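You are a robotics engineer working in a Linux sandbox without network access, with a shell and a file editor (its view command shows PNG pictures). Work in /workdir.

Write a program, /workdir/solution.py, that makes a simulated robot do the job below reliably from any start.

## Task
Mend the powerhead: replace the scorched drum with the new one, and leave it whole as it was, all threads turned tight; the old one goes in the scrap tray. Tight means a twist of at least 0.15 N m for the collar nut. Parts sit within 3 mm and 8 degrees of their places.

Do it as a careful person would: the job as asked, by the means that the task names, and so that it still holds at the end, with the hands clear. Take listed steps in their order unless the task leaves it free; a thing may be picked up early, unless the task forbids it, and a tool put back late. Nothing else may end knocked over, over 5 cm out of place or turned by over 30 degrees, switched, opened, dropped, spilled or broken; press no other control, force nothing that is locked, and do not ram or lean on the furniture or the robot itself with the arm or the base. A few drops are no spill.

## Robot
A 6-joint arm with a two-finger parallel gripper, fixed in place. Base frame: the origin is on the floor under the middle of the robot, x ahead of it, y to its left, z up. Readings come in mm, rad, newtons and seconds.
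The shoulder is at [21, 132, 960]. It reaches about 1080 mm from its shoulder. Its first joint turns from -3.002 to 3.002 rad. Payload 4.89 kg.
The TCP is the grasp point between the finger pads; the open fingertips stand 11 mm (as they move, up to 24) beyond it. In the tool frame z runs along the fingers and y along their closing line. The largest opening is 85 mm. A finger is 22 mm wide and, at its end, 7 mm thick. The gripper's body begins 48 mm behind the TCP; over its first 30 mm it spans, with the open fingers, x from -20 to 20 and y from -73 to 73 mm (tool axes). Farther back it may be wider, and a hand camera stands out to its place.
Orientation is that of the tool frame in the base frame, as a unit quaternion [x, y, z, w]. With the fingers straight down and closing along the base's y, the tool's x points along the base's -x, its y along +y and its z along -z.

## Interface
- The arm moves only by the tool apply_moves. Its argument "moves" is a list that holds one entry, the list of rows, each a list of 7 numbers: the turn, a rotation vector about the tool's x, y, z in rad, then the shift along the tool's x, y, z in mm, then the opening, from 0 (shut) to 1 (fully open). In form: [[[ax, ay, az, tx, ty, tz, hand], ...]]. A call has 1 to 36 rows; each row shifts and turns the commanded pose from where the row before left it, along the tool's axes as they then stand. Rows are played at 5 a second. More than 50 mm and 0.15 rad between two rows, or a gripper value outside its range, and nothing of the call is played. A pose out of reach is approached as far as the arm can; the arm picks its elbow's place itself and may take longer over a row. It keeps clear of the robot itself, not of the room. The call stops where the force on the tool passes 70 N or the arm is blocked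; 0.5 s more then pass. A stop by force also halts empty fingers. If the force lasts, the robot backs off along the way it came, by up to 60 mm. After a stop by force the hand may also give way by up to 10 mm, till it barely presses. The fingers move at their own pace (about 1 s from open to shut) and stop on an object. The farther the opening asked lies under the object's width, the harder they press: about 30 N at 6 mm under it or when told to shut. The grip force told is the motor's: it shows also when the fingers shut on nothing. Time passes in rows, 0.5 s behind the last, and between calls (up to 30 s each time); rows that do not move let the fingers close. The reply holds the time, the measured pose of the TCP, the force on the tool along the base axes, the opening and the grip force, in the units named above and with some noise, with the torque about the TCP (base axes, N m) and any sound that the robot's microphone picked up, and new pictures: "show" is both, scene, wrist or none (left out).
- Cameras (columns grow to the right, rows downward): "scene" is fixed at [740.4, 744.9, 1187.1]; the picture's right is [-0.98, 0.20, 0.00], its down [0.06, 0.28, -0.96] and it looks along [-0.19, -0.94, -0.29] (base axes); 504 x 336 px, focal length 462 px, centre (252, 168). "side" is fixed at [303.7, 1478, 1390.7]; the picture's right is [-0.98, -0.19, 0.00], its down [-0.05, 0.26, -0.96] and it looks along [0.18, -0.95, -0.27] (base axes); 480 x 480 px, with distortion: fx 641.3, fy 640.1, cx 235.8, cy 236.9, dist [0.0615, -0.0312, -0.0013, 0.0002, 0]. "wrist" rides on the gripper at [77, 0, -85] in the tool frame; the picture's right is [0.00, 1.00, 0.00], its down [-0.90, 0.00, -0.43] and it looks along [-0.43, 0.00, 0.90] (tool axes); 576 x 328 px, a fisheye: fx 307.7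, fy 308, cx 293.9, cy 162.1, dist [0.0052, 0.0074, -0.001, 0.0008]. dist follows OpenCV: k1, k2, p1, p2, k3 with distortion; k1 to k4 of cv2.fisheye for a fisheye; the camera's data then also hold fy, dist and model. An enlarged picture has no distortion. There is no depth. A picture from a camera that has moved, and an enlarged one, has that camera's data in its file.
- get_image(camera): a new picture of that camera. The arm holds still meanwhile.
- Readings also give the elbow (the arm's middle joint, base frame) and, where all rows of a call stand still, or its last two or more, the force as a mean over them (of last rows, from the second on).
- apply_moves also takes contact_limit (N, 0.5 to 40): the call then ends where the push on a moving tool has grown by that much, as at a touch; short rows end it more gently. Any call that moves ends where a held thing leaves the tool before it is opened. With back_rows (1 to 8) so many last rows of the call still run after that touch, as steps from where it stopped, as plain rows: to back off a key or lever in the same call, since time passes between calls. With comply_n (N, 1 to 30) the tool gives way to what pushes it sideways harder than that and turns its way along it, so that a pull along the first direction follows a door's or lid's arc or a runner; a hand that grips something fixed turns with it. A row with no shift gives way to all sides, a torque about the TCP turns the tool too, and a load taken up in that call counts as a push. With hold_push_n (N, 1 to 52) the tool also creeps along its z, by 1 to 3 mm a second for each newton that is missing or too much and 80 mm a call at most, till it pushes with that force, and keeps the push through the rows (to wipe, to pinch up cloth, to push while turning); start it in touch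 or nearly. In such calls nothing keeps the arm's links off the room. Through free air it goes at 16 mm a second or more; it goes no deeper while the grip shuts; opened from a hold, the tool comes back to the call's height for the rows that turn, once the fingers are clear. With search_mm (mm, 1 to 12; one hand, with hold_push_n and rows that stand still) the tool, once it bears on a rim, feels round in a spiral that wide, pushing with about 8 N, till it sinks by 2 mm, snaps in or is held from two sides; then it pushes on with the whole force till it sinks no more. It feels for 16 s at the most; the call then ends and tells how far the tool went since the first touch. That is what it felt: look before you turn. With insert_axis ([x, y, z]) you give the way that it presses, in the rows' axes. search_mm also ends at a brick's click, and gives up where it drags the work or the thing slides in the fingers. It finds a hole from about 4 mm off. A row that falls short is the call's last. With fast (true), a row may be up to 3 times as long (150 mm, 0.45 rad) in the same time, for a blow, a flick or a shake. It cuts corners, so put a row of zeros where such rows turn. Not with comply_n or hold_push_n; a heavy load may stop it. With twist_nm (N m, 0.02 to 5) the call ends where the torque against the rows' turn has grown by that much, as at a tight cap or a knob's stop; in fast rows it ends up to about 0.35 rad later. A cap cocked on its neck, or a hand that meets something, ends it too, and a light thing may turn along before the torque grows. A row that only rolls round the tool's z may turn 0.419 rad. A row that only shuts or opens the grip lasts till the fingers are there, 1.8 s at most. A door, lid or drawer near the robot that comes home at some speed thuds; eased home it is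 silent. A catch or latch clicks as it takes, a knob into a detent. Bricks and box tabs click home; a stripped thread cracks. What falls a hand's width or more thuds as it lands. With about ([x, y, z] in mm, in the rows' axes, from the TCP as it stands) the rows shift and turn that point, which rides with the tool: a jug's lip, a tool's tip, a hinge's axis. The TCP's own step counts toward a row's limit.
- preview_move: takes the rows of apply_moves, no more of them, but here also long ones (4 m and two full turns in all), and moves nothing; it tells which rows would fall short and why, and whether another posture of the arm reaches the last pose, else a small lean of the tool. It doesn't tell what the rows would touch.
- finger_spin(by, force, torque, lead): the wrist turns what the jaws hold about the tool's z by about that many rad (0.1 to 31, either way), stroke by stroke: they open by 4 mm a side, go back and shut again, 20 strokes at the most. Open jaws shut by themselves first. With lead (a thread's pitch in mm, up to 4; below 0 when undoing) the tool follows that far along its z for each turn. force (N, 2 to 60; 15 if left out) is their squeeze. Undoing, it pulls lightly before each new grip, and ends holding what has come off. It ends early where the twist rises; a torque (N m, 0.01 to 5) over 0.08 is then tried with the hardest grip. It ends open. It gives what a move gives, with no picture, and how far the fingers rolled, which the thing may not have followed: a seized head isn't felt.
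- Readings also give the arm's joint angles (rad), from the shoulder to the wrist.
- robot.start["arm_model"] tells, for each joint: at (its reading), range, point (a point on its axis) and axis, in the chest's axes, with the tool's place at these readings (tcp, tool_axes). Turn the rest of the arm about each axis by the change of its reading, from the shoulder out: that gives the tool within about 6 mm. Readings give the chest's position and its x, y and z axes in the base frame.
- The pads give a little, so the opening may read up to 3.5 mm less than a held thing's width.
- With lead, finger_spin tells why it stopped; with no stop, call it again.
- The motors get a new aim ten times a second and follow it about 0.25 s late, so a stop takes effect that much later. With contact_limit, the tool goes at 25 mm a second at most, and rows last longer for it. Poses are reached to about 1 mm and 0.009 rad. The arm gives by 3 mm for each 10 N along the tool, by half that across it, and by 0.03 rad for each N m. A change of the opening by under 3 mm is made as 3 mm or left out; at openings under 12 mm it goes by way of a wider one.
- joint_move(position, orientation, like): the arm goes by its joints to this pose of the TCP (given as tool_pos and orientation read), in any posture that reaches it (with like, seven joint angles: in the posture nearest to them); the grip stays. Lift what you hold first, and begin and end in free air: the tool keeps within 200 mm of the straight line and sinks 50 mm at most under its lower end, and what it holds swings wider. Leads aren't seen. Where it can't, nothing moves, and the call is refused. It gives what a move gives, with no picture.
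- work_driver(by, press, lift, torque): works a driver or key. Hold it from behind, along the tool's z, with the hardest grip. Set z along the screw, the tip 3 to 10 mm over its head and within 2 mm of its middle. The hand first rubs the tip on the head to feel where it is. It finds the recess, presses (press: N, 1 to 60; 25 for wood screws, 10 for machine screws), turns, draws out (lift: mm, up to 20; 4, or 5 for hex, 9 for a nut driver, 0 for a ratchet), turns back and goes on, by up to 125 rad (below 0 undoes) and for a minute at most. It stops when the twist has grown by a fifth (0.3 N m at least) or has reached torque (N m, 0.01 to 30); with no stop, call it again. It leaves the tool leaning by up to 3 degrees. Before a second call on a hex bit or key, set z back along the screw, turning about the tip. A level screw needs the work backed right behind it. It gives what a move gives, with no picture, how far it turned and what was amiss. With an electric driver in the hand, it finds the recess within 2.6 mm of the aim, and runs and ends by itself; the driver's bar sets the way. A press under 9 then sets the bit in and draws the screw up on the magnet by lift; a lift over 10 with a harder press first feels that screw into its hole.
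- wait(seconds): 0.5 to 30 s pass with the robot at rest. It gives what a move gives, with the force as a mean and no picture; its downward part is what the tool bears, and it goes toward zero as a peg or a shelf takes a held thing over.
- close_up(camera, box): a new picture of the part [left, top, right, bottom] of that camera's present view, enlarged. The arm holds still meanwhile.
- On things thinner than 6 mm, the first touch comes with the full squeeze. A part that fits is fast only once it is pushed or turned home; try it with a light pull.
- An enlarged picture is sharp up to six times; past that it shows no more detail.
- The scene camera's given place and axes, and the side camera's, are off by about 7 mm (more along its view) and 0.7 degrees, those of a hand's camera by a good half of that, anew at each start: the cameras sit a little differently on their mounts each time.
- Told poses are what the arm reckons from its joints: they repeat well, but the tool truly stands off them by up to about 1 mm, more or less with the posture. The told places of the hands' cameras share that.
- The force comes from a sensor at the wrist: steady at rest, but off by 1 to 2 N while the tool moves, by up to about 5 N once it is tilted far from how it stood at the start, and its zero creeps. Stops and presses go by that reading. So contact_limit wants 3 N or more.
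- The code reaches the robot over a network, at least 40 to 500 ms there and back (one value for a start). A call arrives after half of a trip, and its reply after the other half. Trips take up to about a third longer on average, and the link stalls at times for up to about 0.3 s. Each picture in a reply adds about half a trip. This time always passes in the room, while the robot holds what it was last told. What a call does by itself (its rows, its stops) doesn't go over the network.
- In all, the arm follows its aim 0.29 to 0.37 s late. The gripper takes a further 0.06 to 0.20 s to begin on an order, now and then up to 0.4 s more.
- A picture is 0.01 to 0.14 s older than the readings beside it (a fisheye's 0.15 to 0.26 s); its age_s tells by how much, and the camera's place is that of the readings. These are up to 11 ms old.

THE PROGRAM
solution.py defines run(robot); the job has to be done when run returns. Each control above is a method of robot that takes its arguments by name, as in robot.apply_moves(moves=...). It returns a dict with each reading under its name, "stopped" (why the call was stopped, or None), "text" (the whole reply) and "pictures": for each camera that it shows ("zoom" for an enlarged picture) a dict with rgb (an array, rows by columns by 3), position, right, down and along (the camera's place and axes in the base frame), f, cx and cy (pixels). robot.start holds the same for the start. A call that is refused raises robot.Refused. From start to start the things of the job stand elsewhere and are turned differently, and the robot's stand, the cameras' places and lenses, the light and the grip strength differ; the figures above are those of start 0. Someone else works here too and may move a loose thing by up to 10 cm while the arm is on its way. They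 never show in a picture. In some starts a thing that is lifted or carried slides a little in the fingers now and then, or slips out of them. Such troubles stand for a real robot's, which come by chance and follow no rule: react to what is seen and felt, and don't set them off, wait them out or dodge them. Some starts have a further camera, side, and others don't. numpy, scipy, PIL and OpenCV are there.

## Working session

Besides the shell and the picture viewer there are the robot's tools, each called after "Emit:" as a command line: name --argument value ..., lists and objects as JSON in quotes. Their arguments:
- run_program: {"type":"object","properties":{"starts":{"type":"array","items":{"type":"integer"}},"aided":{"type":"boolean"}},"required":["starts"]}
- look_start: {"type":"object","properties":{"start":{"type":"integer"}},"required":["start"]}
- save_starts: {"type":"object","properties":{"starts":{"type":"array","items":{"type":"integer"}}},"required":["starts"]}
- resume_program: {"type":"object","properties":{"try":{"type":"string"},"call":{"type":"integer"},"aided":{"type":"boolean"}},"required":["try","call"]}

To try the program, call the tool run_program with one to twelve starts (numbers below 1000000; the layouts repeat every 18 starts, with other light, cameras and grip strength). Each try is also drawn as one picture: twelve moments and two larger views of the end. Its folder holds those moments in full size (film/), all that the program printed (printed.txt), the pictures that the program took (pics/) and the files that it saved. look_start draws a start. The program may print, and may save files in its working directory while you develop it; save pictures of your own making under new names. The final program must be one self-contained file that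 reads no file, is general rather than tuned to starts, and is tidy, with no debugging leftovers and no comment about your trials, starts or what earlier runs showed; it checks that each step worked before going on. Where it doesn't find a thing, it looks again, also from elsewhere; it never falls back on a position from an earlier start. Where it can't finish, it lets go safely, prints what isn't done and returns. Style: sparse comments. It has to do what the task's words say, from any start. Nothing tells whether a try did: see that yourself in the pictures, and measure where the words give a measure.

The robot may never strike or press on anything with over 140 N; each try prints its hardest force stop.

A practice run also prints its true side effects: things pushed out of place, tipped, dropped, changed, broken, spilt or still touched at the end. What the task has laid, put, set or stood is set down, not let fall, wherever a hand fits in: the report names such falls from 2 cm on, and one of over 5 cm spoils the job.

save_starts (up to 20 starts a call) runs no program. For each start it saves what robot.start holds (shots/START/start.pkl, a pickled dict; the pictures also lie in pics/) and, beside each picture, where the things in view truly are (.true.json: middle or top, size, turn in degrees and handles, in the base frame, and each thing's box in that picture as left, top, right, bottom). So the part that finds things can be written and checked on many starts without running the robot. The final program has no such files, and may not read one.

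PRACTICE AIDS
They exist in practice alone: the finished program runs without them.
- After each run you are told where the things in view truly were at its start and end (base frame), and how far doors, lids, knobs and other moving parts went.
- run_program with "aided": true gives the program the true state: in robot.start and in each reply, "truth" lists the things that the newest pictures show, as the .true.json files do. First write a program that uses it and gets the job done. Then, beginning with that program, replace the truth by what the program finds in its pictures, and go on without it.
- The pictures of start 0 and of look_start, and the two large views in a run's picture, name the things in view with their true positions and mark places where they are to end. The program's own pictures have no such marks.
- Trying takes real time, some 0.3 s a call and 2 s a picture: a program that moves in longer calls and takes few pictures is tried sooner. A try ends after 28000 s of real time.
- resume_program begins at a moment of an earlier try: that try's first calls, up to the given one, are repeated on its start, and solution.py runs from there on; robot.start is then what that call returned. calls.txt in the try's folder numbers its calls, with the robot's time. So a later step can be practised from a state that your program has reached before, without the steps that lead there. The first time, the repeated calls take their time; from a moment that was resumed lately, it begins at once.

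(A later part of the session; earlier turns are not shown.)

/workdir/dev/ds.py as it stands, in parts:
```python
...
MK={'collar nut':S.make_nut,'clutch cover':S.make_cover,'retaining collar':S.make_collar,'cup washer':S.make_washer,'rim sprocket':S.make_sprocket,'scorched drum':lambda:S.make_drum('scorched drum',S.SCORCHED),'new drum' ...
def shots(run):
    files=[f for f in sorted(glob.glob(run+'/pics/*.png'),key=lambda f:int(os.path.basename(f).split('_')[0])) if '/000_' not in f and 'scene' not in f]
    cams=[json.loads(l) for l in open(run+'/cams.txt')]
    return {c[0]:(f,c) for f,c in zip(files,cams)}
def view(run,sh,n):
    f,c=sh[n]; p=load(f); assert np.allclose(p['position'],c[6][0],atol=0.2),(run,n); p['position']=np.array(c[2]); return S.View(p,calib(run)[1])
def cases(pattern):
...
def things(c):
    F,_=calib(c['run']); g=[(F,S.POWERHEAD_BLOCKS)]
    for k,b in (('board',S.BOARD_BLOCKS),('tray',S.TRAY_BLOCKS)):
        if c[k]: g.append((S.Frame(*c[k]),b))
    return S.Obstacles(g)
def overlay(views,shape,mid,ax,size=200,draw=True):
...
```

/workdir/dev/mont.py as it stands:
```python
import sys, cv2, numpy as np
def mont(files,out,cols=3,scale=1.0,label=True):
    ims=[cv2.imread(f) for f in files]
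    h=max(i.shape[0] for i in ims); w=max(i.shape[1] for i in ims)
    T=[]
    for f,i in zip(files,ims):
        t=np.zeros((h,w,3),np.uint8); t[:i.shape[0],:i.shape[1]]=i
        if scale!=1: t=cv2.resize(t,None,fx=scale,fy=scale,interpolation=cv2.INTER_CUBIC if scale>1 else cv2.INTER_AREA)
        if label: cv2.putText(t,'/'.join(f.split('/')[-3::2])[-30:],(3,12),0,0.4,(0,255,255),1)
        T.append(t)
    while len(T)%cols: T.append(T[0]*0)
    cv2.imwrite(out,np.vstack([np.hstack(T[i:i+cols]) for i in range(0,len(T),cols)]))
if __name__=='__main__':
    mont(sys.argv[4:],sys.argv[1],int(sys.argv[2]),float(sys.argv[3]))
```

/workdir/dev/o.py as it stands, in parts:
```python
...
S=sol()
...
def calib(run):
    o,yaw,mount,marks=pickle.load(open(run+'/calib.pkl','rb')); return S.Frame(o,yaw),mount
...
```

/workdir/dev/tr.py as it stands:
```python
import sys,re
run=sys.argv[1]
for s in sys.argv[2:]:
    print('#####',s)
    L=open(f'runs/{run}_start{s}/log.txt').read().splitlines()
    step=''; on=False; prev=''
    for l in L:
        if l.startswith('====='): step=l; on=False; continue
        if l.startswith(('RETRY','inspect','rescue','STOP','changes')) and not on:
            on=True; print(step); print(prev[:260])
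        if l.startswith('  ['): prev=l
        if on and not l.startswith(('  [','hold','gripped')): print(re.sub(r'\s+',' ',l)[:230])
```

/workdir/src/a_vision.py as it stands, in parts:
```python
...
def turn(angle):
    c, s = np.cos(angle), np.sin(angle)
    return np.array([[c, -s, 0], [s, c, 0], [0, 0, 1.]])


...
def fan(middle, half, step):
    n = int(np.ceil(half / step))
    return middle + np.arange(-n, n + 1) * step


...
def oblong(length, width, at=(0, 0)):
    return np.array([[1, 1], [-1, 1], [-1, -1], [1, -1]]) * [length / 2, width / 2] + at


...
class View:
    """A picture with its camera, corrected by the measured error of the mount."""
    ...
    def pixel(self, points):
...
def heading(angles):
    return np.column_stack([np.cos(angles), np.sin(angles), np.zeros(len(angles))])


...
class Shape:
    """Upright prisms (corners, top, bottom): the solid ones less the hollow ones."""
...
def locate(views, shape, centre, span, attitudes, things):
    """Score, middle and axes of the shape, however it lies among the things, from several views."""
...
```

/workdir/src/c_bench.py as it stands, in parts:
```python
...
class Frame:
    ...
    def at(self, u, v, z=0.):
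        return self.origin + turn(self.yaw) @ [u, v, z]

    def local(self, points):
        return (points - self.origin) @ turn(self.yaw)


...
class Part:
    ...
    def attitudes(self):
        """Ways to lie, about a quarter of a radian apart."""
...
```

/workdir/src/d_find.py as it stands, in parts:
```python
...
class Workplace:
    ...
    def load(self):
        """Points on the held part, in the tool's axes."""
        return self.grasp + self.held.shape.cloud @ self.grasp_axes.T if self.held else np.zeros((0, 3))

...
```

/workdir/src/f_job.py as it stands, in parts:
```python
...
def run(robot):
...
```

Emit:
run_program --starts '[4,5,7,11,12,17]' --aided true

```text
start 4: the program ran to its end; ended at 660 s after 231 calls; force stops 0; side effects: none; picture: runs/022_start4/film.png
truly, at the start (base frame, mm): new drum middle [890.0, -171.0, 734.0], turned -103.0 degrees; clutch cover middle [692.0, -418.0, 846.0], turned -135.0 degrees; collar nut middle [670.0, -440.0, 859.0], turned -135.0 degrees; collar nut middle [636.0, -474.0, 859.0], turned -135.0 degrees; scorched drum middle [725.0, -385.0, 821.0], turned -135.0 degrees; scrap tray top [948.0, -290.0, 724.0], turned -135.0 degrees
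truly, at the end (base frame, mm): new drum middle [890.0, -171.0, 734.0], turned -103.0 degrees; clutch cover middle [692.0, -418.0, 846.0], turned -135.0 degrees; collar nut middle [581.0, -499.0, 726.0], turned 84.0 degrees; collar nut middle [416.0, -650.0, 726.0], turned -135.0 degrees; scorched drum middle [725.0, -385.0, 821.0], turned -135.0 degrees; scrap tray top [948.0, -290.0, 724.0], turned -135.0 degrees; clutch parts board middle [515.0, -575.0, 729.0], turned -136.0 degrees; clutch leaflet middle [804.0, -625.0, 853.0], turned -139.0 degrees
Stopped: the collar nut could not be picked up. Not done: undo the inner collar nut; take off the cover; take off the retaining collar; take off the cup washer; take off the rim sprocket; put the scorched drum in the tray; fit the new drum; fit the rim sprocket; fit the cup washer; push on the retaining collar; fit the cover; tighten the inner collar nut; tighten the outer collar nut; check the scrap tray

start 5: the program ran to its end; ended at 628 s after 242 calls; force stops 0; side effects: none; picture: runs/022_start5/film.png
truly, at the start (base frame, mm): new drum middle [793.0, -188.0, 734.0], turned 53.0 degrees; rim sprocket middle [583.0, -456.0, 829.0], turned -135.0 degrees; clutch cover middle [551.0, -489.0, 846.0], turned -135.0 degrees; collar nut middle [529.0, -511.0, 859.0], turned -135.0 degrees; collar nut middle [495.0, -544.0, 859.0], turned -135.0 degrees; scorched drum middle [583.0, -456.0, 821.0], turned -135.0 degrees; scrap tray top [806.0, -361.0, 724.0], turned -135.0 degrees; clutch parts board middle [375.0, -643.0, 729.0], turned -135.0 degrees
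truly, at the end (base frame, mm): new drum middle [793.0, -188.0, 734.0], turned 53.0 degrees; rim sprocket middle [583.0, -456.0, 829.0], turned -135.0 degrees; cup washer middle [583.0, -456.0, 838.0], turned -135.0 degrees; clutch cover middle [211.0, -861.0, 740.0], turned -135.0 degrees; retaining collar middle [533.0, -477.0, 810.0], turned -57.0 degrees; collar nut middle [317.0, -763.0, 726.0], turned -136.0 degrees; collar nut middle [274.0, -720.0, 726.0], turned 164.0 degrees; scorched drum middle [583.0, -456.0, 821.0], turned -135.0 degrees; scrap tray top [806.0, -361.0, 724.0], turned -135.0 degrees; clutch parts board middle [375.0, -643.0, 729.0], turned -135.0 degrees; clutch leaflet middle [807.0, -620.0, 853.0], turned -133.0 degrees; scrap tray middle [806.0, -361.0, 734.0], turned -135.0 degrees
Stopped: the retaining collar could not be picked up. Not done: take off the retaining collar; take off the cup washer; take off the rim sprocket; put the scorched drum in the tray; fit the new drum; fit the rim sprocket; fit the cup washer; push on the retaining collar; fit the cover; tighten the inner collar nut; tighten the outer collar nut; check the scrap tray

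start 7: the program ran to its end; ended at 511 s after 157 calls; force stops 0; side effects: none; picture: runs/022_start7/film.png
truly, at the start (base frame, mm): new drum middle [720.0, -212.0, 734.0], turned 108.0 degrees; clutch cover middle [586.0, -453.0, 846.0], turned -135.0 degrees; collar nut middle [564.0, -475.0, 859.0], turned -135.0 degrees; collar nut middle [531.0, -509.0, 859.0], turned -135.0 degrees; scorched drum middle [619.0, -420.0, 821.0], turned -135.0 degrees; scrap tray top [842.0, -325.0, 724.0], turned -135.0 degrees
truly, at the end (base frame, mm): new drum middle [720.0, -212.0, 734.0], turned 108.0 degrees; clutch cover middle [586.0, -453.0, 846.0], turned -135.0 degrees; collar nut middle [484.0, -572.0, 736.0], turned 159.0 degrees; collar nut middle [309.0, -683.0, 726.0], turned 164.0 degrees; scorched drum middle [619.0, -420.0, 821.0], turned -135.0 degrees; scrap tray top [842.0, -325.0, 724.0], turned -135.0 degrees; clutch parts board middle [410.0, -608.0, 729.0], turned -135.0 degrees; clutch leaflet middle [725.0, -677.0, 853.0], turned -140.0 degrees
Stopped: the collar nut could not be picked up. Not done: undo the inner collar nut; take off the cover; take off the retaining collar; take off the cup washer; take off the rim sprocket; put the scorched drum in the tray; fit the new drum; fit the rim sprocket; fit the cup washer; push on the retaining collar; fit the cover; tighten the inner collar nut; tighten the outer collar nut; check the scrap tray

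start 11: the program ran to its end; ended at 1574 s after 887 calls; force stops 0; side effects: clutch side clip on the floor; picture: runs/022_start11/film.png
truly, at the start (base frame, mm): new drum middle [855.0, -196.0, 734.0], turned 97.0 degrees; clutch cover middle [657.0, -453.0, 846.0], turned -135.0 degrees; collar nut middle [635.0, -475.0, 859.0], turned -135.0 degrees; collar nut middle [601.0, -509.0, 859.0], turned -135.0 degrees; scorched drum middle [689.0, -421.0, 821.0], turned -135.0 degrees; scrap tray top [912.0, -325.0, 724.0], turned -135.0 degrees
truly, at the end (base frame, mm): new drum middle [855.0, -196.0, 734.0], turned 97.0 degrees; rim sprocket middle [689.0, -421.0, 829.0], turned -135.0 degrees; cup washer middle [689.0, -421.0, 838.0], turned -135.0 degrees; clutch cover middle [318.0, -827.0, 740.0], turned -135.0 degrees; collar nut middle [421.0, -726.0, 726.0], turned 165.0 degrees; collar nut middle [380.0, -684.0, 726.0], turned 165.0 degrees; scorched drum middle [689.0, -421.0, 821.0], turned -135.0 degrees; scrap tray top [912.0, -325.0, 724.0], turned -135.0 degrees; clutch parts board middle [481.0, -608.0, 729.0], turned -135.0 degrees
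Stopped: the retaining collar was not found. Not done: take off the retaining collar; take off the cup washer; take off the rim sprocket; put the scorched drum in the tray; fit the new drum; fit the rim sprocket; fit the cup washer; push on the retaining collar; fit the cover; tighten the inner collar nut; tighten the outer collar nut; check the scrap tray

start 12: the program ran to its end; ended at 834 s after 361 calls; force stops 0; side effects: none; picture: runs/022_start12/film.png
truly, at the start (base frame, mm): new drum middle [758.0, -89.0, 734.0], turned -118.0 degrees; rim sprocket middle [619.0, -279.0, 829.0], turned -135.0 degrees; clutch cover middle [586.0, -312.0, 846.0], turned -135.0 degrees; collar nut middle [564.0, -334.0, 859.0], turned -135.0 degrees; collar nut middle [530.0, -367.0, 859.0], turned -135.0 degrees; scorched drum middle [619.0, -279.0, 821.0], turned -135.0 degrees; scrap tray top [842.0, -184.0, 724.0], turned -135.0 degrees
truly, at the end (base frame, mm): new drum middle [758.0, -89.0, 734.0], turned -118.0 degrees; rim sprocket middle [619.0, -279.0, 829.0], turned -135.0 degrees; cup washer middle [619.0, -279.0, 838.0], turned -135.0 degrees; clutch cover middle [248.0, -686.0, 740.0], turned -135.0 degrees; retaining collar middle [472.0, -392.0, 728.0], turned -57.0 degrees; collar nut middle [354.0, -587.0, 726.0], turned 164.0 degrees; collar nut middle [309.0, -541.0, 726.0], turned 165.0 degrees; scorched drum middle [619.0, -279.0, 821.0], turned -135.0 degrees; scrap tray top [842.0, -184.0, 724.0], turned -135.0 degrees; clutch parts board middle [410.0, -467.0, 729.0], turned -135.0 degrees; clutch leaflet middle [699.0, -504.0, 853.0], turned -149.0 degrees
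Stopped: the retaining collar could not be picked up. Not done: take off the retaining collar; take off the cup washer; take off the rim sprocket; put the scorched drum in the tray; fit the new drum; fit the rim sprocket; fit the cup washer; push on the retaining collar; fit the cover; tighten the inner collar nut; tighten the outer collar nut; check the scrap tray

start 17: the program ran to its end; ended at 540 s after 218 calls; force stops 0; side effects: none; picture: runs/022_start17/film.png
truly, at the start (base frame, mm): new drum middle [613.0, -212.0, 734.0], turned 175.0 degrees; clutch cover middle [480.0, -418.0, 846.0], turned -135.0 degrees; collar nut middle [458.0, -440.0, 859.0], turned -135.0 degrees; collar nut middle [424.0, -474.0, 859.0], turned -135.0 degrees; scorched drum middle [513.0, -385.0, 821.0], turned -135.0 degrees; scrap tray top [736.0, -290.0, 724.0], turned -135.0 degrees; clutch parts board middle [304.0, -573.0, 729.0], turned -135.0 degrees; clutch leaflet middle [585.0, -622.0, 853.0], turned -140.0 degrees
truly, at the end (base frame, mm): new drum middle [613.0, -212.0, 734.0], turned 175.0 degrees; rim sprocket middle [513.0, -385.0, 829.0], turned -135.0 degrees; cup washer middle [513.0, -385.0, 838.0], turned -135.0 degrees; clutch cover middle [478.0, -459.0, 849.0], turned -129.0 degrees; collar nut middle [246.0, -691.0, 726.0], turned 164.0 degrees; collar nut middle [203.0, -647.0, 726.0], turned 165.0 degrees; scorched drum middle [513.0, -385.0, 821.0], turned -135.0 degrees; scrap tray top [736.0, -290.0, 724.0], turned -135.0 degrees; scrap tray middle [736.0, -290.0, 734.0], turned -135.0 degrees; clutch leaflet middle [585.0, -622.0, 853.0], turned -140.0 degrees
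Stopped: the clutch cover was not found. Not done: take off the cover; take off the retaining collar; take off the cup washer; take off the rim sprocket; put the scorched drum in the tray; fit the new drum; fit the rim sprocket; fit the cup washer; push on the retaining collar; fit the cover; tighten the inner collar nut; tighten the outer collar nut; check the scrap tray
```

```bash
cd /workdir; for s in 4 5 7 11 12 17; do python3 dev/tr.py 022 $s | cut -c1-175 | awk '/^no grip/{g++} g<3||/^STOP/' | grep -v "^set down\|^spot" | awk 'NR<=24||/^STOP/'; done
```

```text
##### 4
===== undo the outer collar nut
  [148] travel<touch_down n=11  p=[253.9 -14.3  78. ] d=[151.6 -15.8 -38.5] yaw=135 f=[-0.27  0.22  0.  ] tz=0.03 w=0.0 FORCED: left the tool 
RETRY collar nut a part slipped out of the fingers [253.9 -14.3 78. ]
inspect collar nut 19 at [253.9 -14.2 16.8] s=0.11 c=0.24 [241.1 -4.4 28.1] tilt 92 T[ 77.1 0.5 139. ] y-135 t0 z[852.0, 865.0] T[183.5 -84. 6. ] y-34 t180 z[720.0, 733.0]
changes 20 (180, -40, 240) [[187.0, -78.0], [87.0, 82.0], [236.0, 225.0]] [0.95 0.45 0.29] T[ 77.1 0.5 139. ] y-135 t0 z[852.0, 865.0] T[183.5 -84. 6. ] y-34 t180 z[720.0, 733
inspect collar nut 23 at [187.2 -78.6 6.8] s=0.99 c=0.99 [183.9 -84.8 6.4] tilt 178 T[ 77.1 0.5 139. ] y-135 t0 z[852.0, 865.0] T[183.5 -84. 6. ] y-34 t180 z[720.0, 733.0]
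rescue collar nut slant 135 w 24 cost 10.6 [177.5 -99.6 27.1] [112.28 -43.42 -17.23 0. ]
turn up 90 45 [320. -40. 10.] [224.79 -31.7 31.94 0. ]
===== undo the inner collar nut
  [336] travel<touch_down n=21  p=[155.9   6.3 184.5] d=[ 249.6   23.2 -145.6] yaw=135 f=[-0.6 -0.7  0.1] tz=0.05 w=0.0 stopped in row 5: the held thing left the tool;  
RETRY collar nut a part slipped out of the fingers [155.9 6.3 184.5]
inspect collar nut 30 at [155.7 6.7 18.8] s=0.22 c=0.07 [149. -18.3 33.2] tilt 65 T[108.9 2.7 139. ] y167 t0 z[852.0, 865.0] T[405.3 -29.5 6. ] y-135 t0 z[720.0, 733.0]
changes 31 (180, -40, 240) [[407.0, -30.0], [54.0, 92.0], [5.0, 82.0], [234.0, 225.0]] [0.87 0.84 0.49 0.34] T[108.9 2.7 139. ] y167 t0 z[852.0, 865.0] T[405.3 -29.5 6. ] y-13
inspect collar nut 34 at [393.3 -35.4 19.9] s=1.22 c=1.00 [405.7 -30.3 6.3] tilt 2 T[108.9 2.7 139. ] y167 t0 z[852.0, 865.0] T[405.3 -29.5 6. ] y-135 t0 z[720.0, 733.0]
inspect collar nut 37 at [106.5 3.3 138.1] s=1.28 c=0.82 [109.6 2.2 138.5] tilt 2 T[108.9 2.7 139. ] y167 t0 z[852.0, 865.0] T[405.3 -29.5 6. ] y-135 t0 z[720.0, 733.0]
RETRY collar nut a part slipped out of the fingers [220.3 12.3 113. ]
inspect collar nut 42 at [220.1 12.7 24.8] s=0.08 c=0.31 [222.6 -0.8 32.7] tilt 91 T[181.8 -20.4 6. ] y84 t0 z[720.0, 733.0] T[405.3 -29.5 6. ] y-135 t0 z[720.0, 733.0]
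changes 43 (180, -40, 240) [[184.0, -15.0], [407.0, -30.0], [87.0, 82.0], [4.0, 82.0], [233.0, 226.0], [135.0, 281.0], [220.0, -63.0], [170.0, 274.0], [368.0, 19.0], [200.0, 2
inspect collar nut 46 at [184.4 -17.1 6.8] s=1.20 c=1.00 [182.3 -21.5 6.9] tilt 1 T[181.8 -20.4 6. ] y84 t0 z[720.0, 733.0] T[405.3 -29.5 6. ] y-135 t0 z[720.0, 733.0]
no grip collar nut 4332
inspect collar nut 49 at [182.2 -21.6 6.5] s=1.12 c=1.00 [182.3 -21.6 6.2] tilt 1 T[181.8 -20.4 6. ] y84 t0 z[720.0, 733.0] T[405.3 -29.5 6. ] y-135 t0 z[720.0, 733.0]
no grip collar nut 4332
inspect collar nut 52 at [182.2 -21.7 6.5] s=1.15 c=1.00 [182.2 -21.4 6.5] tilt 2 T[181.8 -20.4 6. ] y84 t0 z[720.0, 733.0] T[405.3 -29.5 6. ] y-135 t0 z[720.0, 733.0]
STOP the collar nut could not be picked up
##### 5
===== undo the inner collar nut
  [247] travel<touch_down n=9  p=[206.4  10.7 149.5] d=[ 199.3   19.  -110.4] yaw=134 f=[0.5  0.46 0.4 ] tz=0.01 w=0.0 FORCED: left the tool 
RETRY collar nut a part slipped out of the fingers [206.4 10.7 149.5]
inspect collar nut 21 at [206.3 11. 16.8] s=-0.04 c=0.00 [237.5 -0.8 28.8] tilt 86 T[114.9 30.8 139. ] y-104 t180 z[852.0, 865.0] T[405.8 -30.9 6. ] y164 t0 z[720.0, 733.0]
changes 22 (180, -40, 240) [[64.0, 155.0], [409.0, -32.0], [3.0, 82.0], [85.0, 82.0], [16.0, 122.0]] [0.94 0.83 0.44 0.43 0.17] T[114.9 30.8 139. ] y-104 t180 z[852.0, 865.0] 
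inspect collar nut 25 at [114.2 39.7 139. ] s=1.04 c=0.90 [114.9 31.5 138.3] tilt 179 T[114.9 30.8 139. ] y-104 t180 z[852.0, 865.0] T[405.8 -30.9 6. ] y164 t0 z[720.0, 733.0]
rescue collar nut slant 135 w 24 cost 10.6 [111.6 17.4 157.8] [121.5 -39.6 -24.27 0. ]
turn up 90 45 [280. 20. 10.] [179.75 0.2 45. -0. ]
===== take off the retaining collar
  [426] travel<touch_down n=7  p=[ 95.7 -13.1 184.9] d=[ 239.5  -27.8 -133.9] yaw=135 f=[0.87 0.94 0.15] tz=0.0 w=0.0 FORCED: left the tool 
RETRY retaining collar a part slipped out of the fingers [ 95.7 -13.1 184.9]
inspect retaining collar 41 at [ 96.1 -12.7 111.2] s=0.34 c=0.00 [ 92.4 -39.2 93.9] tilt 91 T[ 50.8 -21.1 90. ] y-57 t0 z[805.0, 816.0]
changes 42 (30, -40, 240) [[61.0, 22.0], [-16.0, 62.0], [36.0, 130.0], [56.0, 149.0]] [0.81 0.51 0.44 0.26] T[ 50.8 -21.1 90. ] y-57 t0 z[805.0, 816.0]
inspect retaining collar 45 at [ 52.8 -15.6 89. ] s=0.86 c=0.98 [ 50.4 -21.2 90.2] tilt 2 T[ 50.8 -21.1 90. ] y-57 t0 z[805.0, 816.0]
no grip retaining collar 5280
inspect retaining collar 48 at [ 50.3 -21.3 90.2] s=0.89 c=0.98 [ 50.6 -21.2 89.8] tilt 2 T[ 50.8 -21.1 90. ] y-57 t0 z[805.0, 816.0]
no grip retaining collar 5280
inspect retaining collar 51 at [ 50.5 -21.4 90.2] s=0.86 c=0.98 [ 50.4 -21.1 89.8] tilt 2 T[ 50.8 -21.1 90. ] y-57 t0 z[805.0, 816.0]
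STOP the retaining collar could not be picked up
##### 7
===== undo the inner collar nut
  [243] travel<touch_down n=12  p=[240.9  15.   95.8] d=[164.4  15.5 -57.1] yaw=134 f=[ 0.26 -0.35 -0.42] tz=0.03 w=0.0 FORCED: left the tool {'heard': 'thud'}
RETRY collar nut a part slipped out of the fingers [240.9 15. 95.8]
inspect collar nut 21 at [241.1 14.6 16.8] s=0.85 c=0.88 [202.7 13.4 15.7] tilt 1 T[201.8 13. 16.4] y159 t0 z[730.0, 743.0] T[404.3 -30.8 6.4] y164 t0 z[720.0, 733.0]
inspect collar nut 24 at [202.7 13.4 15.7] s=0.93 c=0.94 [202.5 13.2 15.6] tilt 1 T[201.8 13. 16.4] y159 t0 z[730.0, 743.0] T[404.3 -30.8 6.4] y164 t0 z[720.0, 733.0]
no grip collar nut 4332
inspect collar nut 27 at [202.4 13.3 16.5] s=0.91 c=0.94 [202.6 13. 15.6] tilt 3 T[201.8 13. 16.4] y159 t0 z[730.0, 743.0] T[404.3 -30.8 6.4] y164 t0 z[720.0, 733.0]
no grip collar nut 4332
inspect collar nut 30 at [202.5 12.7 16.5] s=1.05 c=0.94 [202.5 13.1 15.7] tilt 2 T[201.8 13. 16.4] y159 t0 z[730.0, 743.0] T[404.3 -30.8 6.4] y164 t0 z[720.0, 733.0]
STOP the collar nut could not be picked up
##### 11
===== take off the retaining collar
  [290] travel<touch_down n=12  p=[191.7 -23.7 142.3] d=[143.7 -16.9 -91. ] yaw=135 f=[ 0.23 -0.02  0.5 ] tz=0.0 w=0.0 FORCED: left the tool {'heard': 'thud, thud, thud'}
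RETRY retaining collar a part slipped out of the fingers [191.7 -23.7 142.3]
inspect retaining collar 32 at [191.6 -23.4 5.2] s=0.11 c=0.04 [203.9 -3.7 19.1] tilt 75 T[ 463.1 -48.7 -712.1] y-20 t90 z[-3.0, 20.0]
changes 33 (180, -40, 240) [[42.0, 19.0], [-15.0, 130.0]] [0.14 0.14] 
inspect retaining collar 36 at [ 89.2 -27.8 110.5] s=0.17 c=0.11 [122.9 -33.9 103.6] tilt 81 
inspect retaining collar 39 at [35.8 65.9 84.2] s=0.33 c=0.24 [ 30.9 51.7 109. ] tilt 86 
changes 40 (330, -40, 240) [[561.0, 49.0]] [0.13] 
inspect retaining collar 43 at [529.2 26.1 44.6] s=0.11 c=0.04 [545.8 22.4 49.8] tilt 93 
inspect retaining collar 46 at [406.7 -30.8 5.5] s=0.02 c=1.00 [404.4 -30.6 7.6] tilt 17 
changes 47 (120, 120, 300) [[-15.0, 63.0], [55.0, 78.0], [145.0, 341.0], [25.0, 80.0]] [0.16 0.15 0.12 0.11] 
inspect retaining collar 50 at [15.5 56. 85.7] s=0.39 c=0.58 [49.7 52.9 98.4] tilt 79 
inspect retaining collar 53 at [49.7 52.9 98.4] s=0.45 c=0.61 [ 49.4 52.1 101.2] tilt 101 
inspect retaining collar 56 at [69.9 67.9 85.7] s=0.40 c=0.58 [ 39. 53. 109.5] tilt 83 
inspect retaining collar 59 at [136.8 226.5 142.8] s=-0.09 c=1.00 [140.8 237.5 168.4] tilt 86 
changes 60 (30, -40, 240) [[-15.0, 63.0], [81.0, 25.0]] [0.38 0.13] 
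inspect retaining collar 63 at [ 3. -8.4 128. ] s=0.04 c=0.12 [ 0.7 23.1 111.8] tilt 73 
inspect retaining collar 66 at [ 64.3 -23.6 110.4] s=0.27 c=0.08 [101.7 -33.8 104.1] tilt 82 
inspect retaining collar 69 at [-16.7 67.4 5.5] s=0.23 c=0.00 [-13.8 79.1 15.4] tilt 79 
changes 70 (-20, 120, 300) [[148.0, 265.0], [32.0, 85.0], [78.0, 85.0], [8.0, -2.0]] [0.15 0.14 0.14 0.13] 
inspect retaining collar 73 at [107.5 202.1 96.1] s=0.27 c=0.96 [ 74. 190.9 113.4] tilt 50 
inspect retaining collar 76 at [ 5.7 -6.5 5.5] s=-1.76 c=0.00 [ 2.5 -0.8 7.1] tilt 27 
changes 77 (480, -40, 240) [] [] 
STOP the retaining collar was not found
##### 12
===== take off the cover
  [267] travel<touch_down n=21  p=[388.3  19.1  91.2] d=[143.8   6.  -18.5] yaw=225 f=[ 0.18  0.56 -0.88] tz=0.0 w=0.0 FORCED: left the tool 
RETRY clutch cover a part slipped out of the fingers [388.3 19.1 91.2]
inspect clutch cover 23 at [406.1 19.4 53.1] s=0.57 c=0.00 [316.8 -49.4 34.6] tilt 87 T[318.1 15.1 35.6] y-135 t2 z[733.0, 778.0]
changes 24 (480, -40, 240) [[324.0, 32.0]] [0.82] T[318.1 15.1 35.6] y-135 t2 z[733.0, 778.0]
inspect clutch cover 27 at [355.4 2.3 64. ] s=0.55 c=0.01 [301.5 -49.7 38.3] tilt 84 T[318.1 15.1 35.6] y-135 t2 z[733.0, 778.0]
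changes 28 (330, -40, 240) [[343.0, 33.0], [5.0, 0.0]] [0.83 0.26] T[318.1 15.1 35.6] y-135 t2 z[733.0, 778.0]
inspect clutch cover 31 at [143.6 -50.3 138.5] s=0.38 c=0.00 [240.3 -72.5 51. ] tilt 88 T[318.1 15.1 35.6] y-135 t2 z[733.0, 778.0]
inspect clutch cover 34 at [315.4 21.8 20. ] s=1.07 c=0.93 [318.6 15. 34.5] tilt 3 T[318.1 15.1 35.6] y-135 t2 z[733.0, 778.0]
rescue clutch cover slant 0 w 26 cost -9.0 [301.4 13.6 66.7] [225.17 -0.53 -2.86 0. ]
turn up 0 0 [540. 40. 0.] [225.03 0. -0. 0. ]
===== take off the retaining collar
  [423] travel<touch_down n=14  p=[215.5 -27.1 106.2] d=[119.2 -14.3 -55.4] yaw=135 f=[ 0.24  0.66 -0.45] tz=-0.02 w=0.0 FORCED: left the tool {'heard': 'thud'}
RETRY retaining collar a part slipped out of the fingers [215.5 -27.1 106.2]
inspect retaining collar 48 at [215.6 -26.7 15.2] s=0.73 c=1.00 [182.9 -24.2 8.5] tilt 89 T[183. -23.7 8.6] y-57 t90 z[717.0, 740.0]
inspect retaining collar 51 at [182.9 -24.2 8.5] s=0.77 c=1.00 [183.1 -23.9 8. ] tilt 90 T[183. -23.7 8.6] y-57 t90 z[717.0, 740.0]
rescue retaining collar slant -120 w 18 cost 8.3 [193.9 -26.2 27.1] [213.15 16.44 -25.16 0. ]
RESCUE FAILED the retaining collar was missed 30.4
inspect retaining collar 54 at [183.1 -23.9 5.2] s=0.63 c=1.00 [183.2 -24.1 8.1] tilt 91 T[183. -23.7 8.6] y-57 t90 z[717.0, 740.0]
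changes 55 (180, -40, 240) [[184.0, -21.0], [410.0, -39.0], [44.0, 23.0], [86.0, 96.0]] [0.87 0.13 0.13 0.1 ] T[183. -23.7 8.6] y-57 t90 z[717.0, 740.0]
inspect retaining collar 58 at [397. -43.6 18.4] s=0.02 c=0.98 [405.2 -33.7 6.3] tilt 7 T[183. -23.7 8.6] y-57 t90 z[717.0, 740.0]
inspect retaining collar 61 at [ 90.6 -25.2 110.3] s=0.20 c=0.27 [113.7 -38.1 118.7] tilt 61 T[183. -23.7 8.6] y-57 t90 z[717.0, 740.0]
inspect retaining collar 64 at [130.3 -3.2 149.7] s=0.20 c=1.00 [120.1 9.5 138.9] tilt 75 T[183. -23.7 8.6] y-57 t90 z[717.0, 740.0]
STOP the retaining collar could not be picked up
##### 17
===== take off the cover
  [259] travel<touch_down n=8  p=[147.2   5.8 216.2] d=[ 384.7   19.3 -144.1] yaw=225 f=[ 0.   -0.25 -0.07] tz=0.01 w=0.0 FORCED: left the tool 
RETRY clutch cover a part slipped out of the fingers [147.2 5.8 216.2]
inspect clutch cover 23 at [165.5 5.6 63.1] s=0.19 c=0.72 [120.1 15.7 108.4] tilt 18 T[ 76.1 27.2 128.6] y-129 t27 z[806.0, 893.0]
changes 24 (180, -40, 240) [[101.0, 124.0], [-40.0, 105.0]] [0.7 0.69] T[ 76.1 27.2 128.6] y-129 t27 z[806.0, 893.0]
inspect clutch cover 27 at [141.2 5.5 158.5] s=0.17 c=0.25 [143.6 -33.4 186.9] tilt 75 T[ 76.1 27.2 128.6] y-129 t27 z[806.0, 893.0]
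inspect clutch cover 30 at [ 62.8 3.2 147.8] s=0.14 c=0.90 [ 89.5 22.7 180.7] tilt 63 T[ 76.1 27.2 128.6] y-129 t27 z[806.0, 893.0]
inspect clutch cover 33 at [75.7 -2.8 20. ] s=-0.03 c=0.62 [ 79.7 -28. 92.1] tilt 63 T[ 76.1 27.2 128.6] y-129 t27 z[806.0, 893.0]
changes 34 (120, 120, 300) [[117.0, 52.0], [-65.0, 20.0]] [0.66 0.58] T[ 76.1 27.2 128.6] y-129 t27 z[806.0, 893.0]
inspect clutch cover 37 at [118.5 49.2 137.3] s=0.21 c=0.08 [ 61.7 101.7 85. ] tilt 75 T[ 76.1 27.2 128.6] y-129 t27 z[806.0, 893.0]
inspect clutch cover 40 at [ 12.3 29.6 157.7] s=0.19 c=0.11 [47.4 98.2 85. ] tilt 74 T[ 76.1 27.2 128.6] y-129 t27 z[806.0, 893.0]
inspect clutch cover 43 at [29.1 27.5 20. ] s=0.24 c=0.22 [ 21.9 102.6 64.9] tilt 72 T[ 76.1 27.2 128.6] y-129 t27 z[806.0, 893.0]
changes 44 (30, -40, 240) [[128.0, 112.0]] [0.62] T[ 76.1 27.2 128.6] y-129 t27 z[806.0, 893.0]
inspect clutch cover 47 at [ 80.9 -0.9 158.5] s=0.21 c=0.47 [ 58.4 -41.3 151.7] tilt 68 T[ 76.1 27.2 128.6] y-129 t27 z[806.0, 893.0]
inspect clutch cover 50 at [ 8. 5.5 20. ] s=0.16 c=0.61 [24.5 94.7 62.8] tilt 63 T[ 76.1 27.2 128.6] y-129 t27 z[806.0, 893.0]
changes 51 (330, -40, 240) [[5.0, -2.0], [207.0, 164.0]] [0.31 0.13] T[ 76.1 27.2 128.6] y-129 t27 z[806.0, 893.0]
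inspect clutch cover 54 at [147.4 -50.8 139.1] s=0.23 c=0.58 [ 80.4 -28. 131.5] tilt 10 T[ 76.1 27.2 128.6] y-129 t27 z[806.0, 893.0]
inspect clutch cover 57 at [242.5 85.8 89.6] s=0.18 c=0.08 [143.3 104.3 72.6] tilt 81 T[ 76.1 27.2 128.6] y-129 t27 z[806.0, 893.0]
inspect clutch cover 60 at [251.1 14.9 20. ] s=0.05 c=0.00 [285.8 -14.6 28.4] tilt 21 T[ 76.1 27.2 128.6] y-129 t27 z[806.0, 893.0]
changes 61 (-20, 120, 300) [[180.0, 36.0]] [0.72] T[ 76.1 27.2 128.6] y-129 t27 z[806.0, 893.0]
inspect clutch cover 64 at [ 98.4 38.7 158.1] s=0.20 c=0.10 [59. 99.6 87.7] tilt 75 T[ 76.1 27.2 128.6] y-129 t27 z[806.0, 893.0]
inspect clutch cover 67 at [31.6 0. 20. ] s=0.22 c=0.07 [ 42.9 -64.6 76. ] tilt 98 T[ 76.1 27.2 128.6] y-129 t27 z[806.0, 893.0]
changes 68 (-120, -40, 240) [[122.0, 84.0]] [0.46] T[ 76.1 27.2 128.6] y-129 t27 z[806.0, 893.0]
STOP the clutch cover was not found
```

```bash
cd /workdir && python3 - <<'EOF'
import sys; sys.path.insert(0,'/workdir/dev')
from ds import *
import subprocess
fs=[shots('runs/022_start17')[k][0] for k in (24,28,29,30,45,46)]+[shots('runs/022_start12')[k][0] for k in (49,50,51)]+[shots('runs/022_start5')[k][0] for k in (46,47,48)]
subprocess.run(['python3','dev/mont.py','/tmp/m.png','3','0.65']+fs)
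EOF
awk '/^rescue retaining/{f=1} f{print; n++} n>6{exit}' runs/022_start12/log.txt | cut -c1-190
```

```text
rescue retaining collar slant -120 w 18 cost 8.3 [193.9 -26.2  27.1] [213.15  16.44 -25.16   0.  ]
  [456] travel<rescue n=28  p=[216.  -30.5  66.1] d=[ 0.  -0.3  0. ] yaw=213 f=[-1.47  0.37 -1.03] tz=0.0 w=30.4  
  [459] rescue<take n=11 [5.0] p=[198.7 -26.5  35.9] d=[-3.3  0.  -6.2] yaw=213 f=[-1.3  1.1  0.6] tz=-0.02 w=30.4 stopped in row 11: the force on the tool changed 
RESCUE FAILED the retaining collar was missed 30.4
  [460] fingers<withdraw n=2  p=[198.9 -26.8  35.9] d=[-0.2  0.3  0. ] yaw=213 f=[-1.89  0.59 -0.63] tz=-0.04 w=30.4  
  [462] withdraw<rescue n=3  p=[212.6 -30.1  60.3] d=[-0.2  0.5 -0.2] yaw=213 f=[-1.69  1.09 -1.06] tz=-0.03 w=30.4  
  [468] travel<views_of n=28  p=[119.3  25.6 187.9] d=[-1.2  0.5 -0.4] yaw=135 f=[-0.14 -0.13 -0.78] tz=-0.02 w=85.3  
```

View /tmp/m.png

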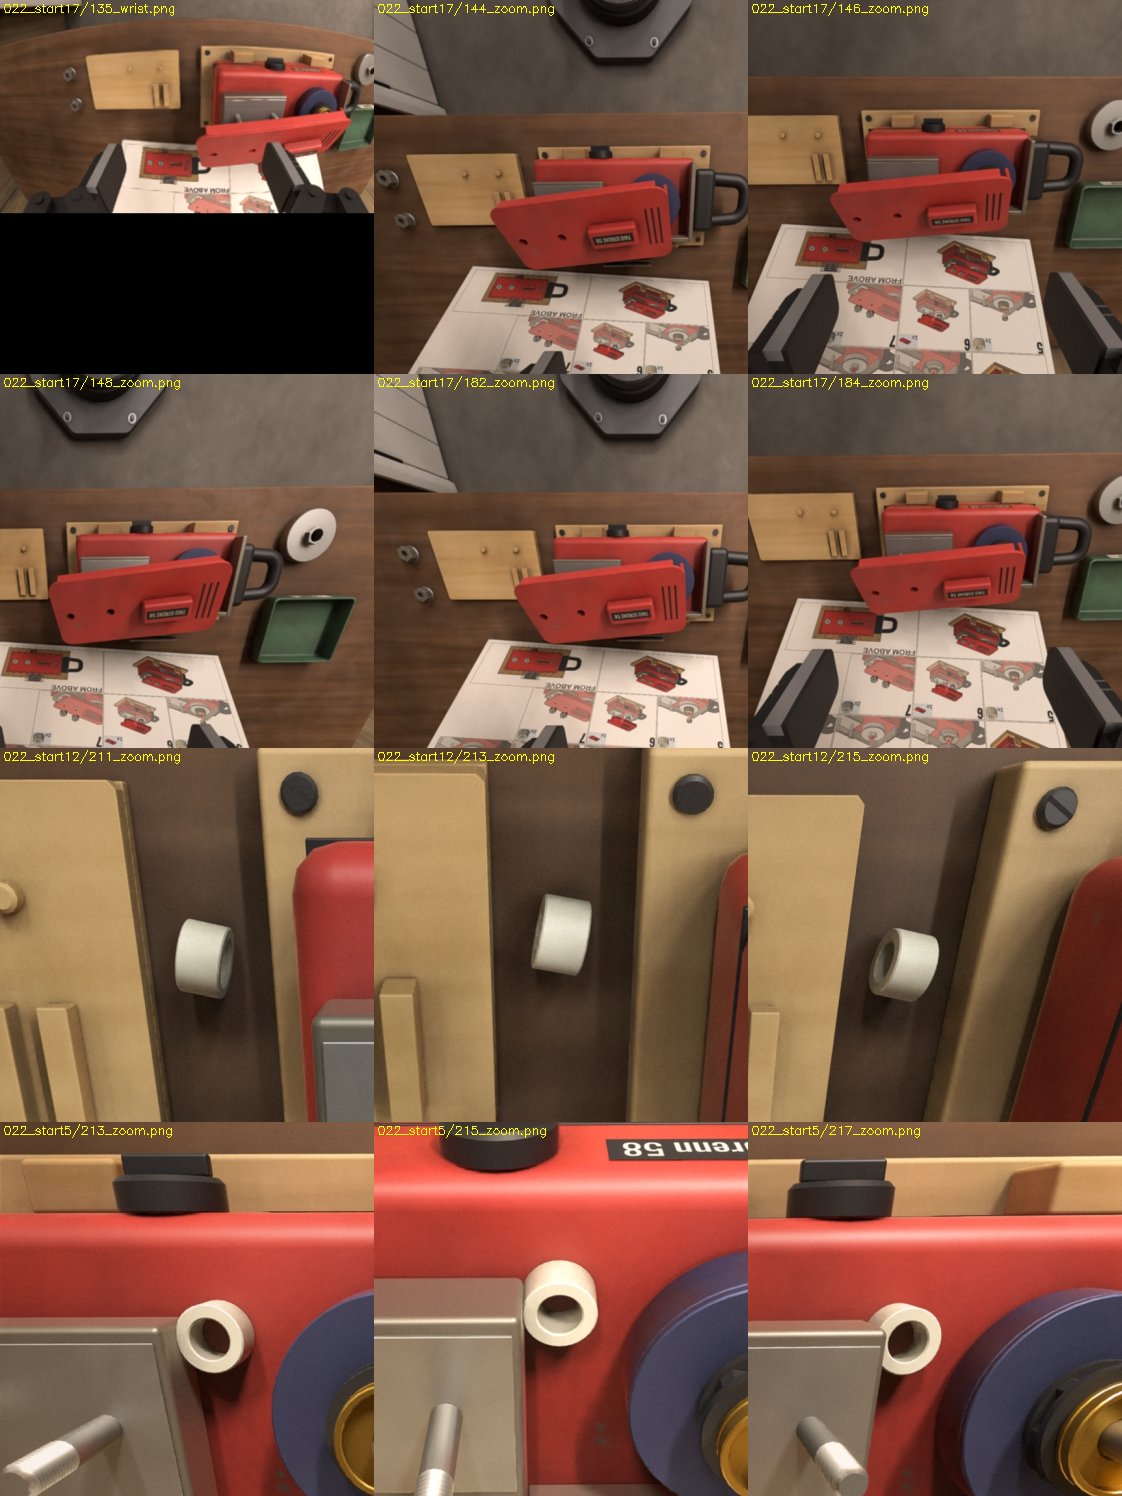

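```bash
cd /workdir && python3 - <<'EOF'
import sys; sys.path.insert(0,'/workdir/dev')
from ds import *
run='runs/022_start12'; sh=shots(run); F,_=calib(run); P=MK['clutch cover']()
c=[c for c in cases(run) if c['n']==34][0]
V=[view(run,sh,k) for k in (32,33,34)]
s,mid,ax=S.locate(V,P.shape,F.at(*c['place']),30+P.shape.size/4,P.attitudes(),things(c))
V2=[view(run,sh,k) for k in (25,27,31)]
cv2.imwrite('/tmp/m.png',np.vstack([overlay(V,P.shape,mid,ax,420),overlay(V2,P.shape,mid,ax,420,False)]))
EOF
ls runs/022_start17/film | head -20
```

```text
00_0s.png
01_29s.png
02_48s.png
03_76s.png
04_109s.png
05_142s.png
06_178s.png
07_236s.png
08_297s.png
09_373s.png
10_457s.png
11_540s.png
```

View /tmp/m.png

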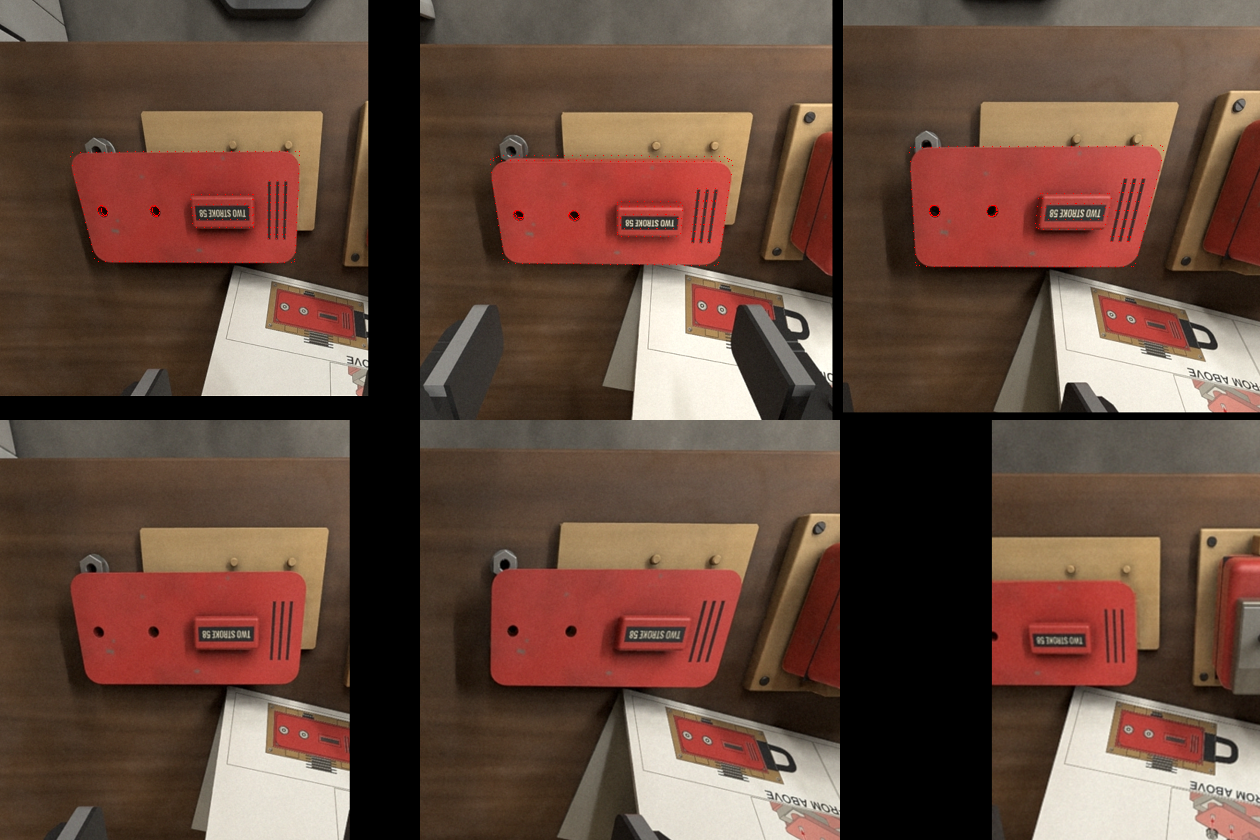

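```bash
cd /workdir && python3 - <<'EOF'
import sys; sys.path.insert(0,'/workdir/dev')
from ds import *
ims=[]
for run,f in (('runs/022_start17',sorted(glob.glob('runs/022_start17/pics/*scene.png'))[-1]),('runs/022_start12',sorted(glob.glob('runs/022_start12/pics/*scene.png'))[-1]),('runs/022_start5','runs/022_start5/pics/000_scene.png')):
    F,_=calib(run); p=load(f); v=S.View(p)
    c=v.pixel(F.at(*((70,0,120) if '12' not in run else (550,25,20)))).astype(int)
    M=np.array([[4.,0,210-4*c[0]],[0,4.,160-4*c[1]]])
    ims.append(cv2.warpAffine(p['rgb'][...,::-1],M,(420,320),flags=cv2.INTER_CUBIC))
ims2=[]
run='runs/022_start17'; sh=shots(run); F,_=calib(run)
for k in (2,3,5):
    im=cv2.imread(sh[k][0]); ims2.append(cv2.resize(im,(420,320)))
cv2.imwrite('/tmp/m.png',np.vstack([np.hstack(ims),np.hstack(ims2)]))
EOF
```

```text
(no output)
```

View /tmp/m.png

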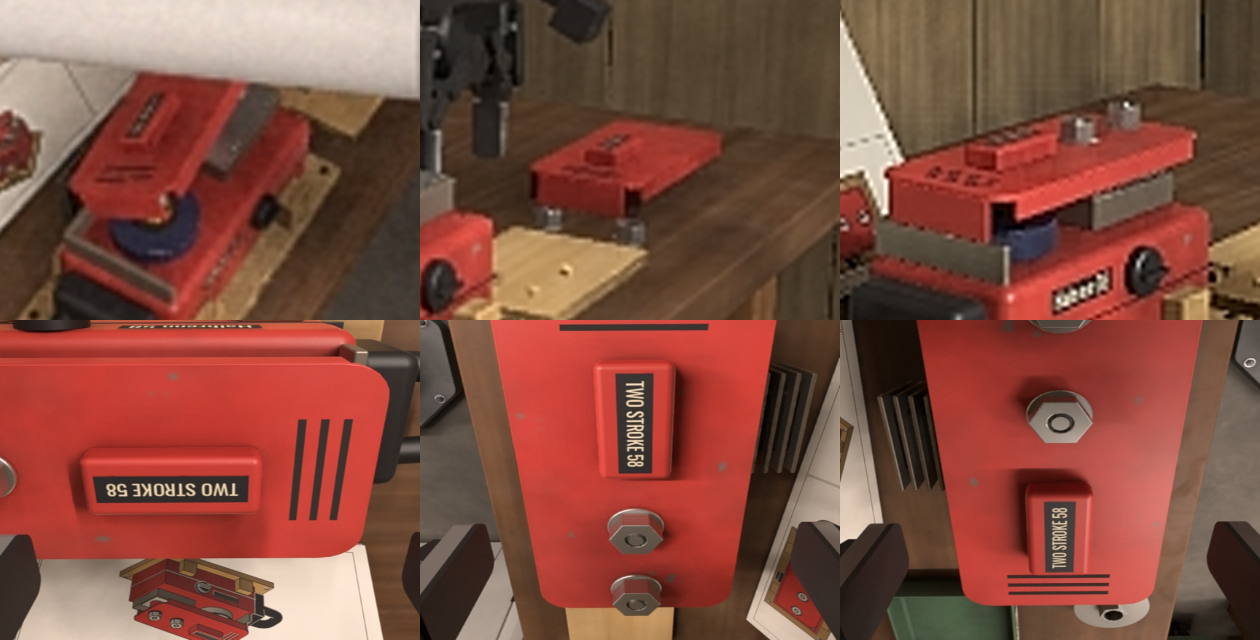

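```bash
cd /workdir && cat > /tmp/t.py <<'EOF'
import sys,time; sys.path.insert(0,'/workdir/dev')
from ds import *
from multiprocessing import Pool
cv2.setNumThreads(1)
run='runs/022_start17'; sh=shots(run); F,_=calib(run); P=MK['clutch cover']()
def att(step,most,slack):
    return [S.Rot.from_rotvec(tilt*h).as_matrix()@S.turn(spin) for tilt in np.arange(0,most+.01,step) for h in S.heading(np.linspace(0,2*np.pi,max(round(6*np.sin(tilt)/step),1),endpoint=False)) for spin in S.fan(F.yaw,slack if tilt else np.pi,step)]
def one(a):
    n,mode=a
    c=[c for c in cases(run) if c['n']==n][0]
    V=[view(run,sh,k) for k in (n-2,n-1,n)]; t=time.time()
    A=att(0.14,0.8,0.5)
    s,mid,ax=S.locate(V,P.shape,F.at(*c['place']),30+P.shape.size/4,A,things(c))
    return n,len(A),c['place'],round(s,2),F.local(mid),round(np.degrees(np.arccos(ax[2,2]))),c['true'],round(time.time()-t),overlay(V,P.shape,mid,ax,300)
with Pool(2) as p: R=p.map(one,[(30,0),(37,0),(47,0),(64,0)])
for r in R: print(*r[:-1])
cv2.imwrite('/tmp/m.png',np.vstack([r[-1] for r in R[:3]]))
EOF
python3 /tmp/t.py
```

```text
30 821 [ 62.8   3.2 147.8] 0.14 [ 49.4   1.1 160.2] 25 (array([ 76.1,  27.2, 128.6]), 27) 8
37 821 [118.5  49.2 137.3] 0.49 [ 76.1  31.4 130.1] 7 (array([ 76.1,  27.2, 128.6]), 27) 8
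47 821 [ 80.9  -0.9 158.5] 0.14 [ 51.6  14.9 126. ] 9 (array([ 76.1,  27.2, 128.6]), 27) 8
64 821 [ 98.4  38.7 158.1] 0.39 [ 76.   31.8 130.9] 6 (array([ 76.1,  27.2, 128.6]), 27) 7
```

```bash
cd /workdir && cat > /tmp/t.py <<'EOF'
import sys,time; sys.path.insert(0,'/workdir/dev')
from ds import *
from multiprocessing import Pool
cv2.setNumThreads(1)
run='runs/022_start17'; sh=shots(run); F,_=calib(run); P=MK['clutch cover']()
B=S.Shape([(S.oblong(52,26),0,-14),(S.oblong(24,50,at=(-46.7,0)),-14,-14.2)][:1],[(S.oblong(46,12),1,-0.3)])
def att(step,most,slack):
    return [S.Rot.from_rotvec(tilt*h).as_matrix()@S.turn(spin) for tilt in np.arange(0,most+.01,step) for h in S.heading(np.linspace(0,2*np.pi,max(round(6*np.sin(tilt)/step),1),endpoint=False)) for spin in S.fan(F.yaw,slack if tilt else np.pi,step)]
def one(a):
    n,mode=a
    c=[c for c in cases(run) if c['n']==n][0]
    V=[view(run,sh,k) for k in (n-2,n-1,n)]; t=time.time()
    A=att(0.2,0.8,0.5)
    s,mid,ax=S.locate(V,B,F.at(50,25,135),50,A,things(c))
    return n,len(A),c['place'],round(s,2),F.local(mid),ax[:,2]@S.turn(F.yaw),round(np.degrees(np.arccos(ax[2,2]))),c['true'],round(time.time()-t),np.vstack([overlay(V,P.shape,mid+ax@(P.shape.middle-B.middle),ax,400)])
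with Pool(2) as p: R=p.map(one,[(30,0),(37,0),(47,0),(64,0)])
for r in R: print(*r[:-1])
cv2.imwrite('/tmp/m.png',np.vstack([r[-1] for r in R[:2]]))
EOF
python3 /tmp/t.py
```

```text
30 432 [ 62.8   3.2 147.8] 0.74 [ 46.3  14.2 150.2] [-0.   0.6  0.8] 39 (array([ 76.1,  27.2, 128.6]), 27) 6
37 432 [118.5  49.2 137.3] 1.09 [ 44.1  30.8 142.2] [0.  0.3 0.9] 18 (array([ 76.1,  27.2, 128.6]), 27) 6
47 432 [ 80.9  -0.9 158.5] 0.59 [ 45.3  14.8 150.3] [-0.1  0.8  0.6] 56 (array([ 76.1,  27.2, 128.6]), 27) 6
64 432 [ 98.4  38.7 158.1] 1.12 [ 44.1  30.  146.3] [ 0.1 -0.1  1. ] 9 (array([ 76.1,  27.2, 128.6]), 27) 5
```

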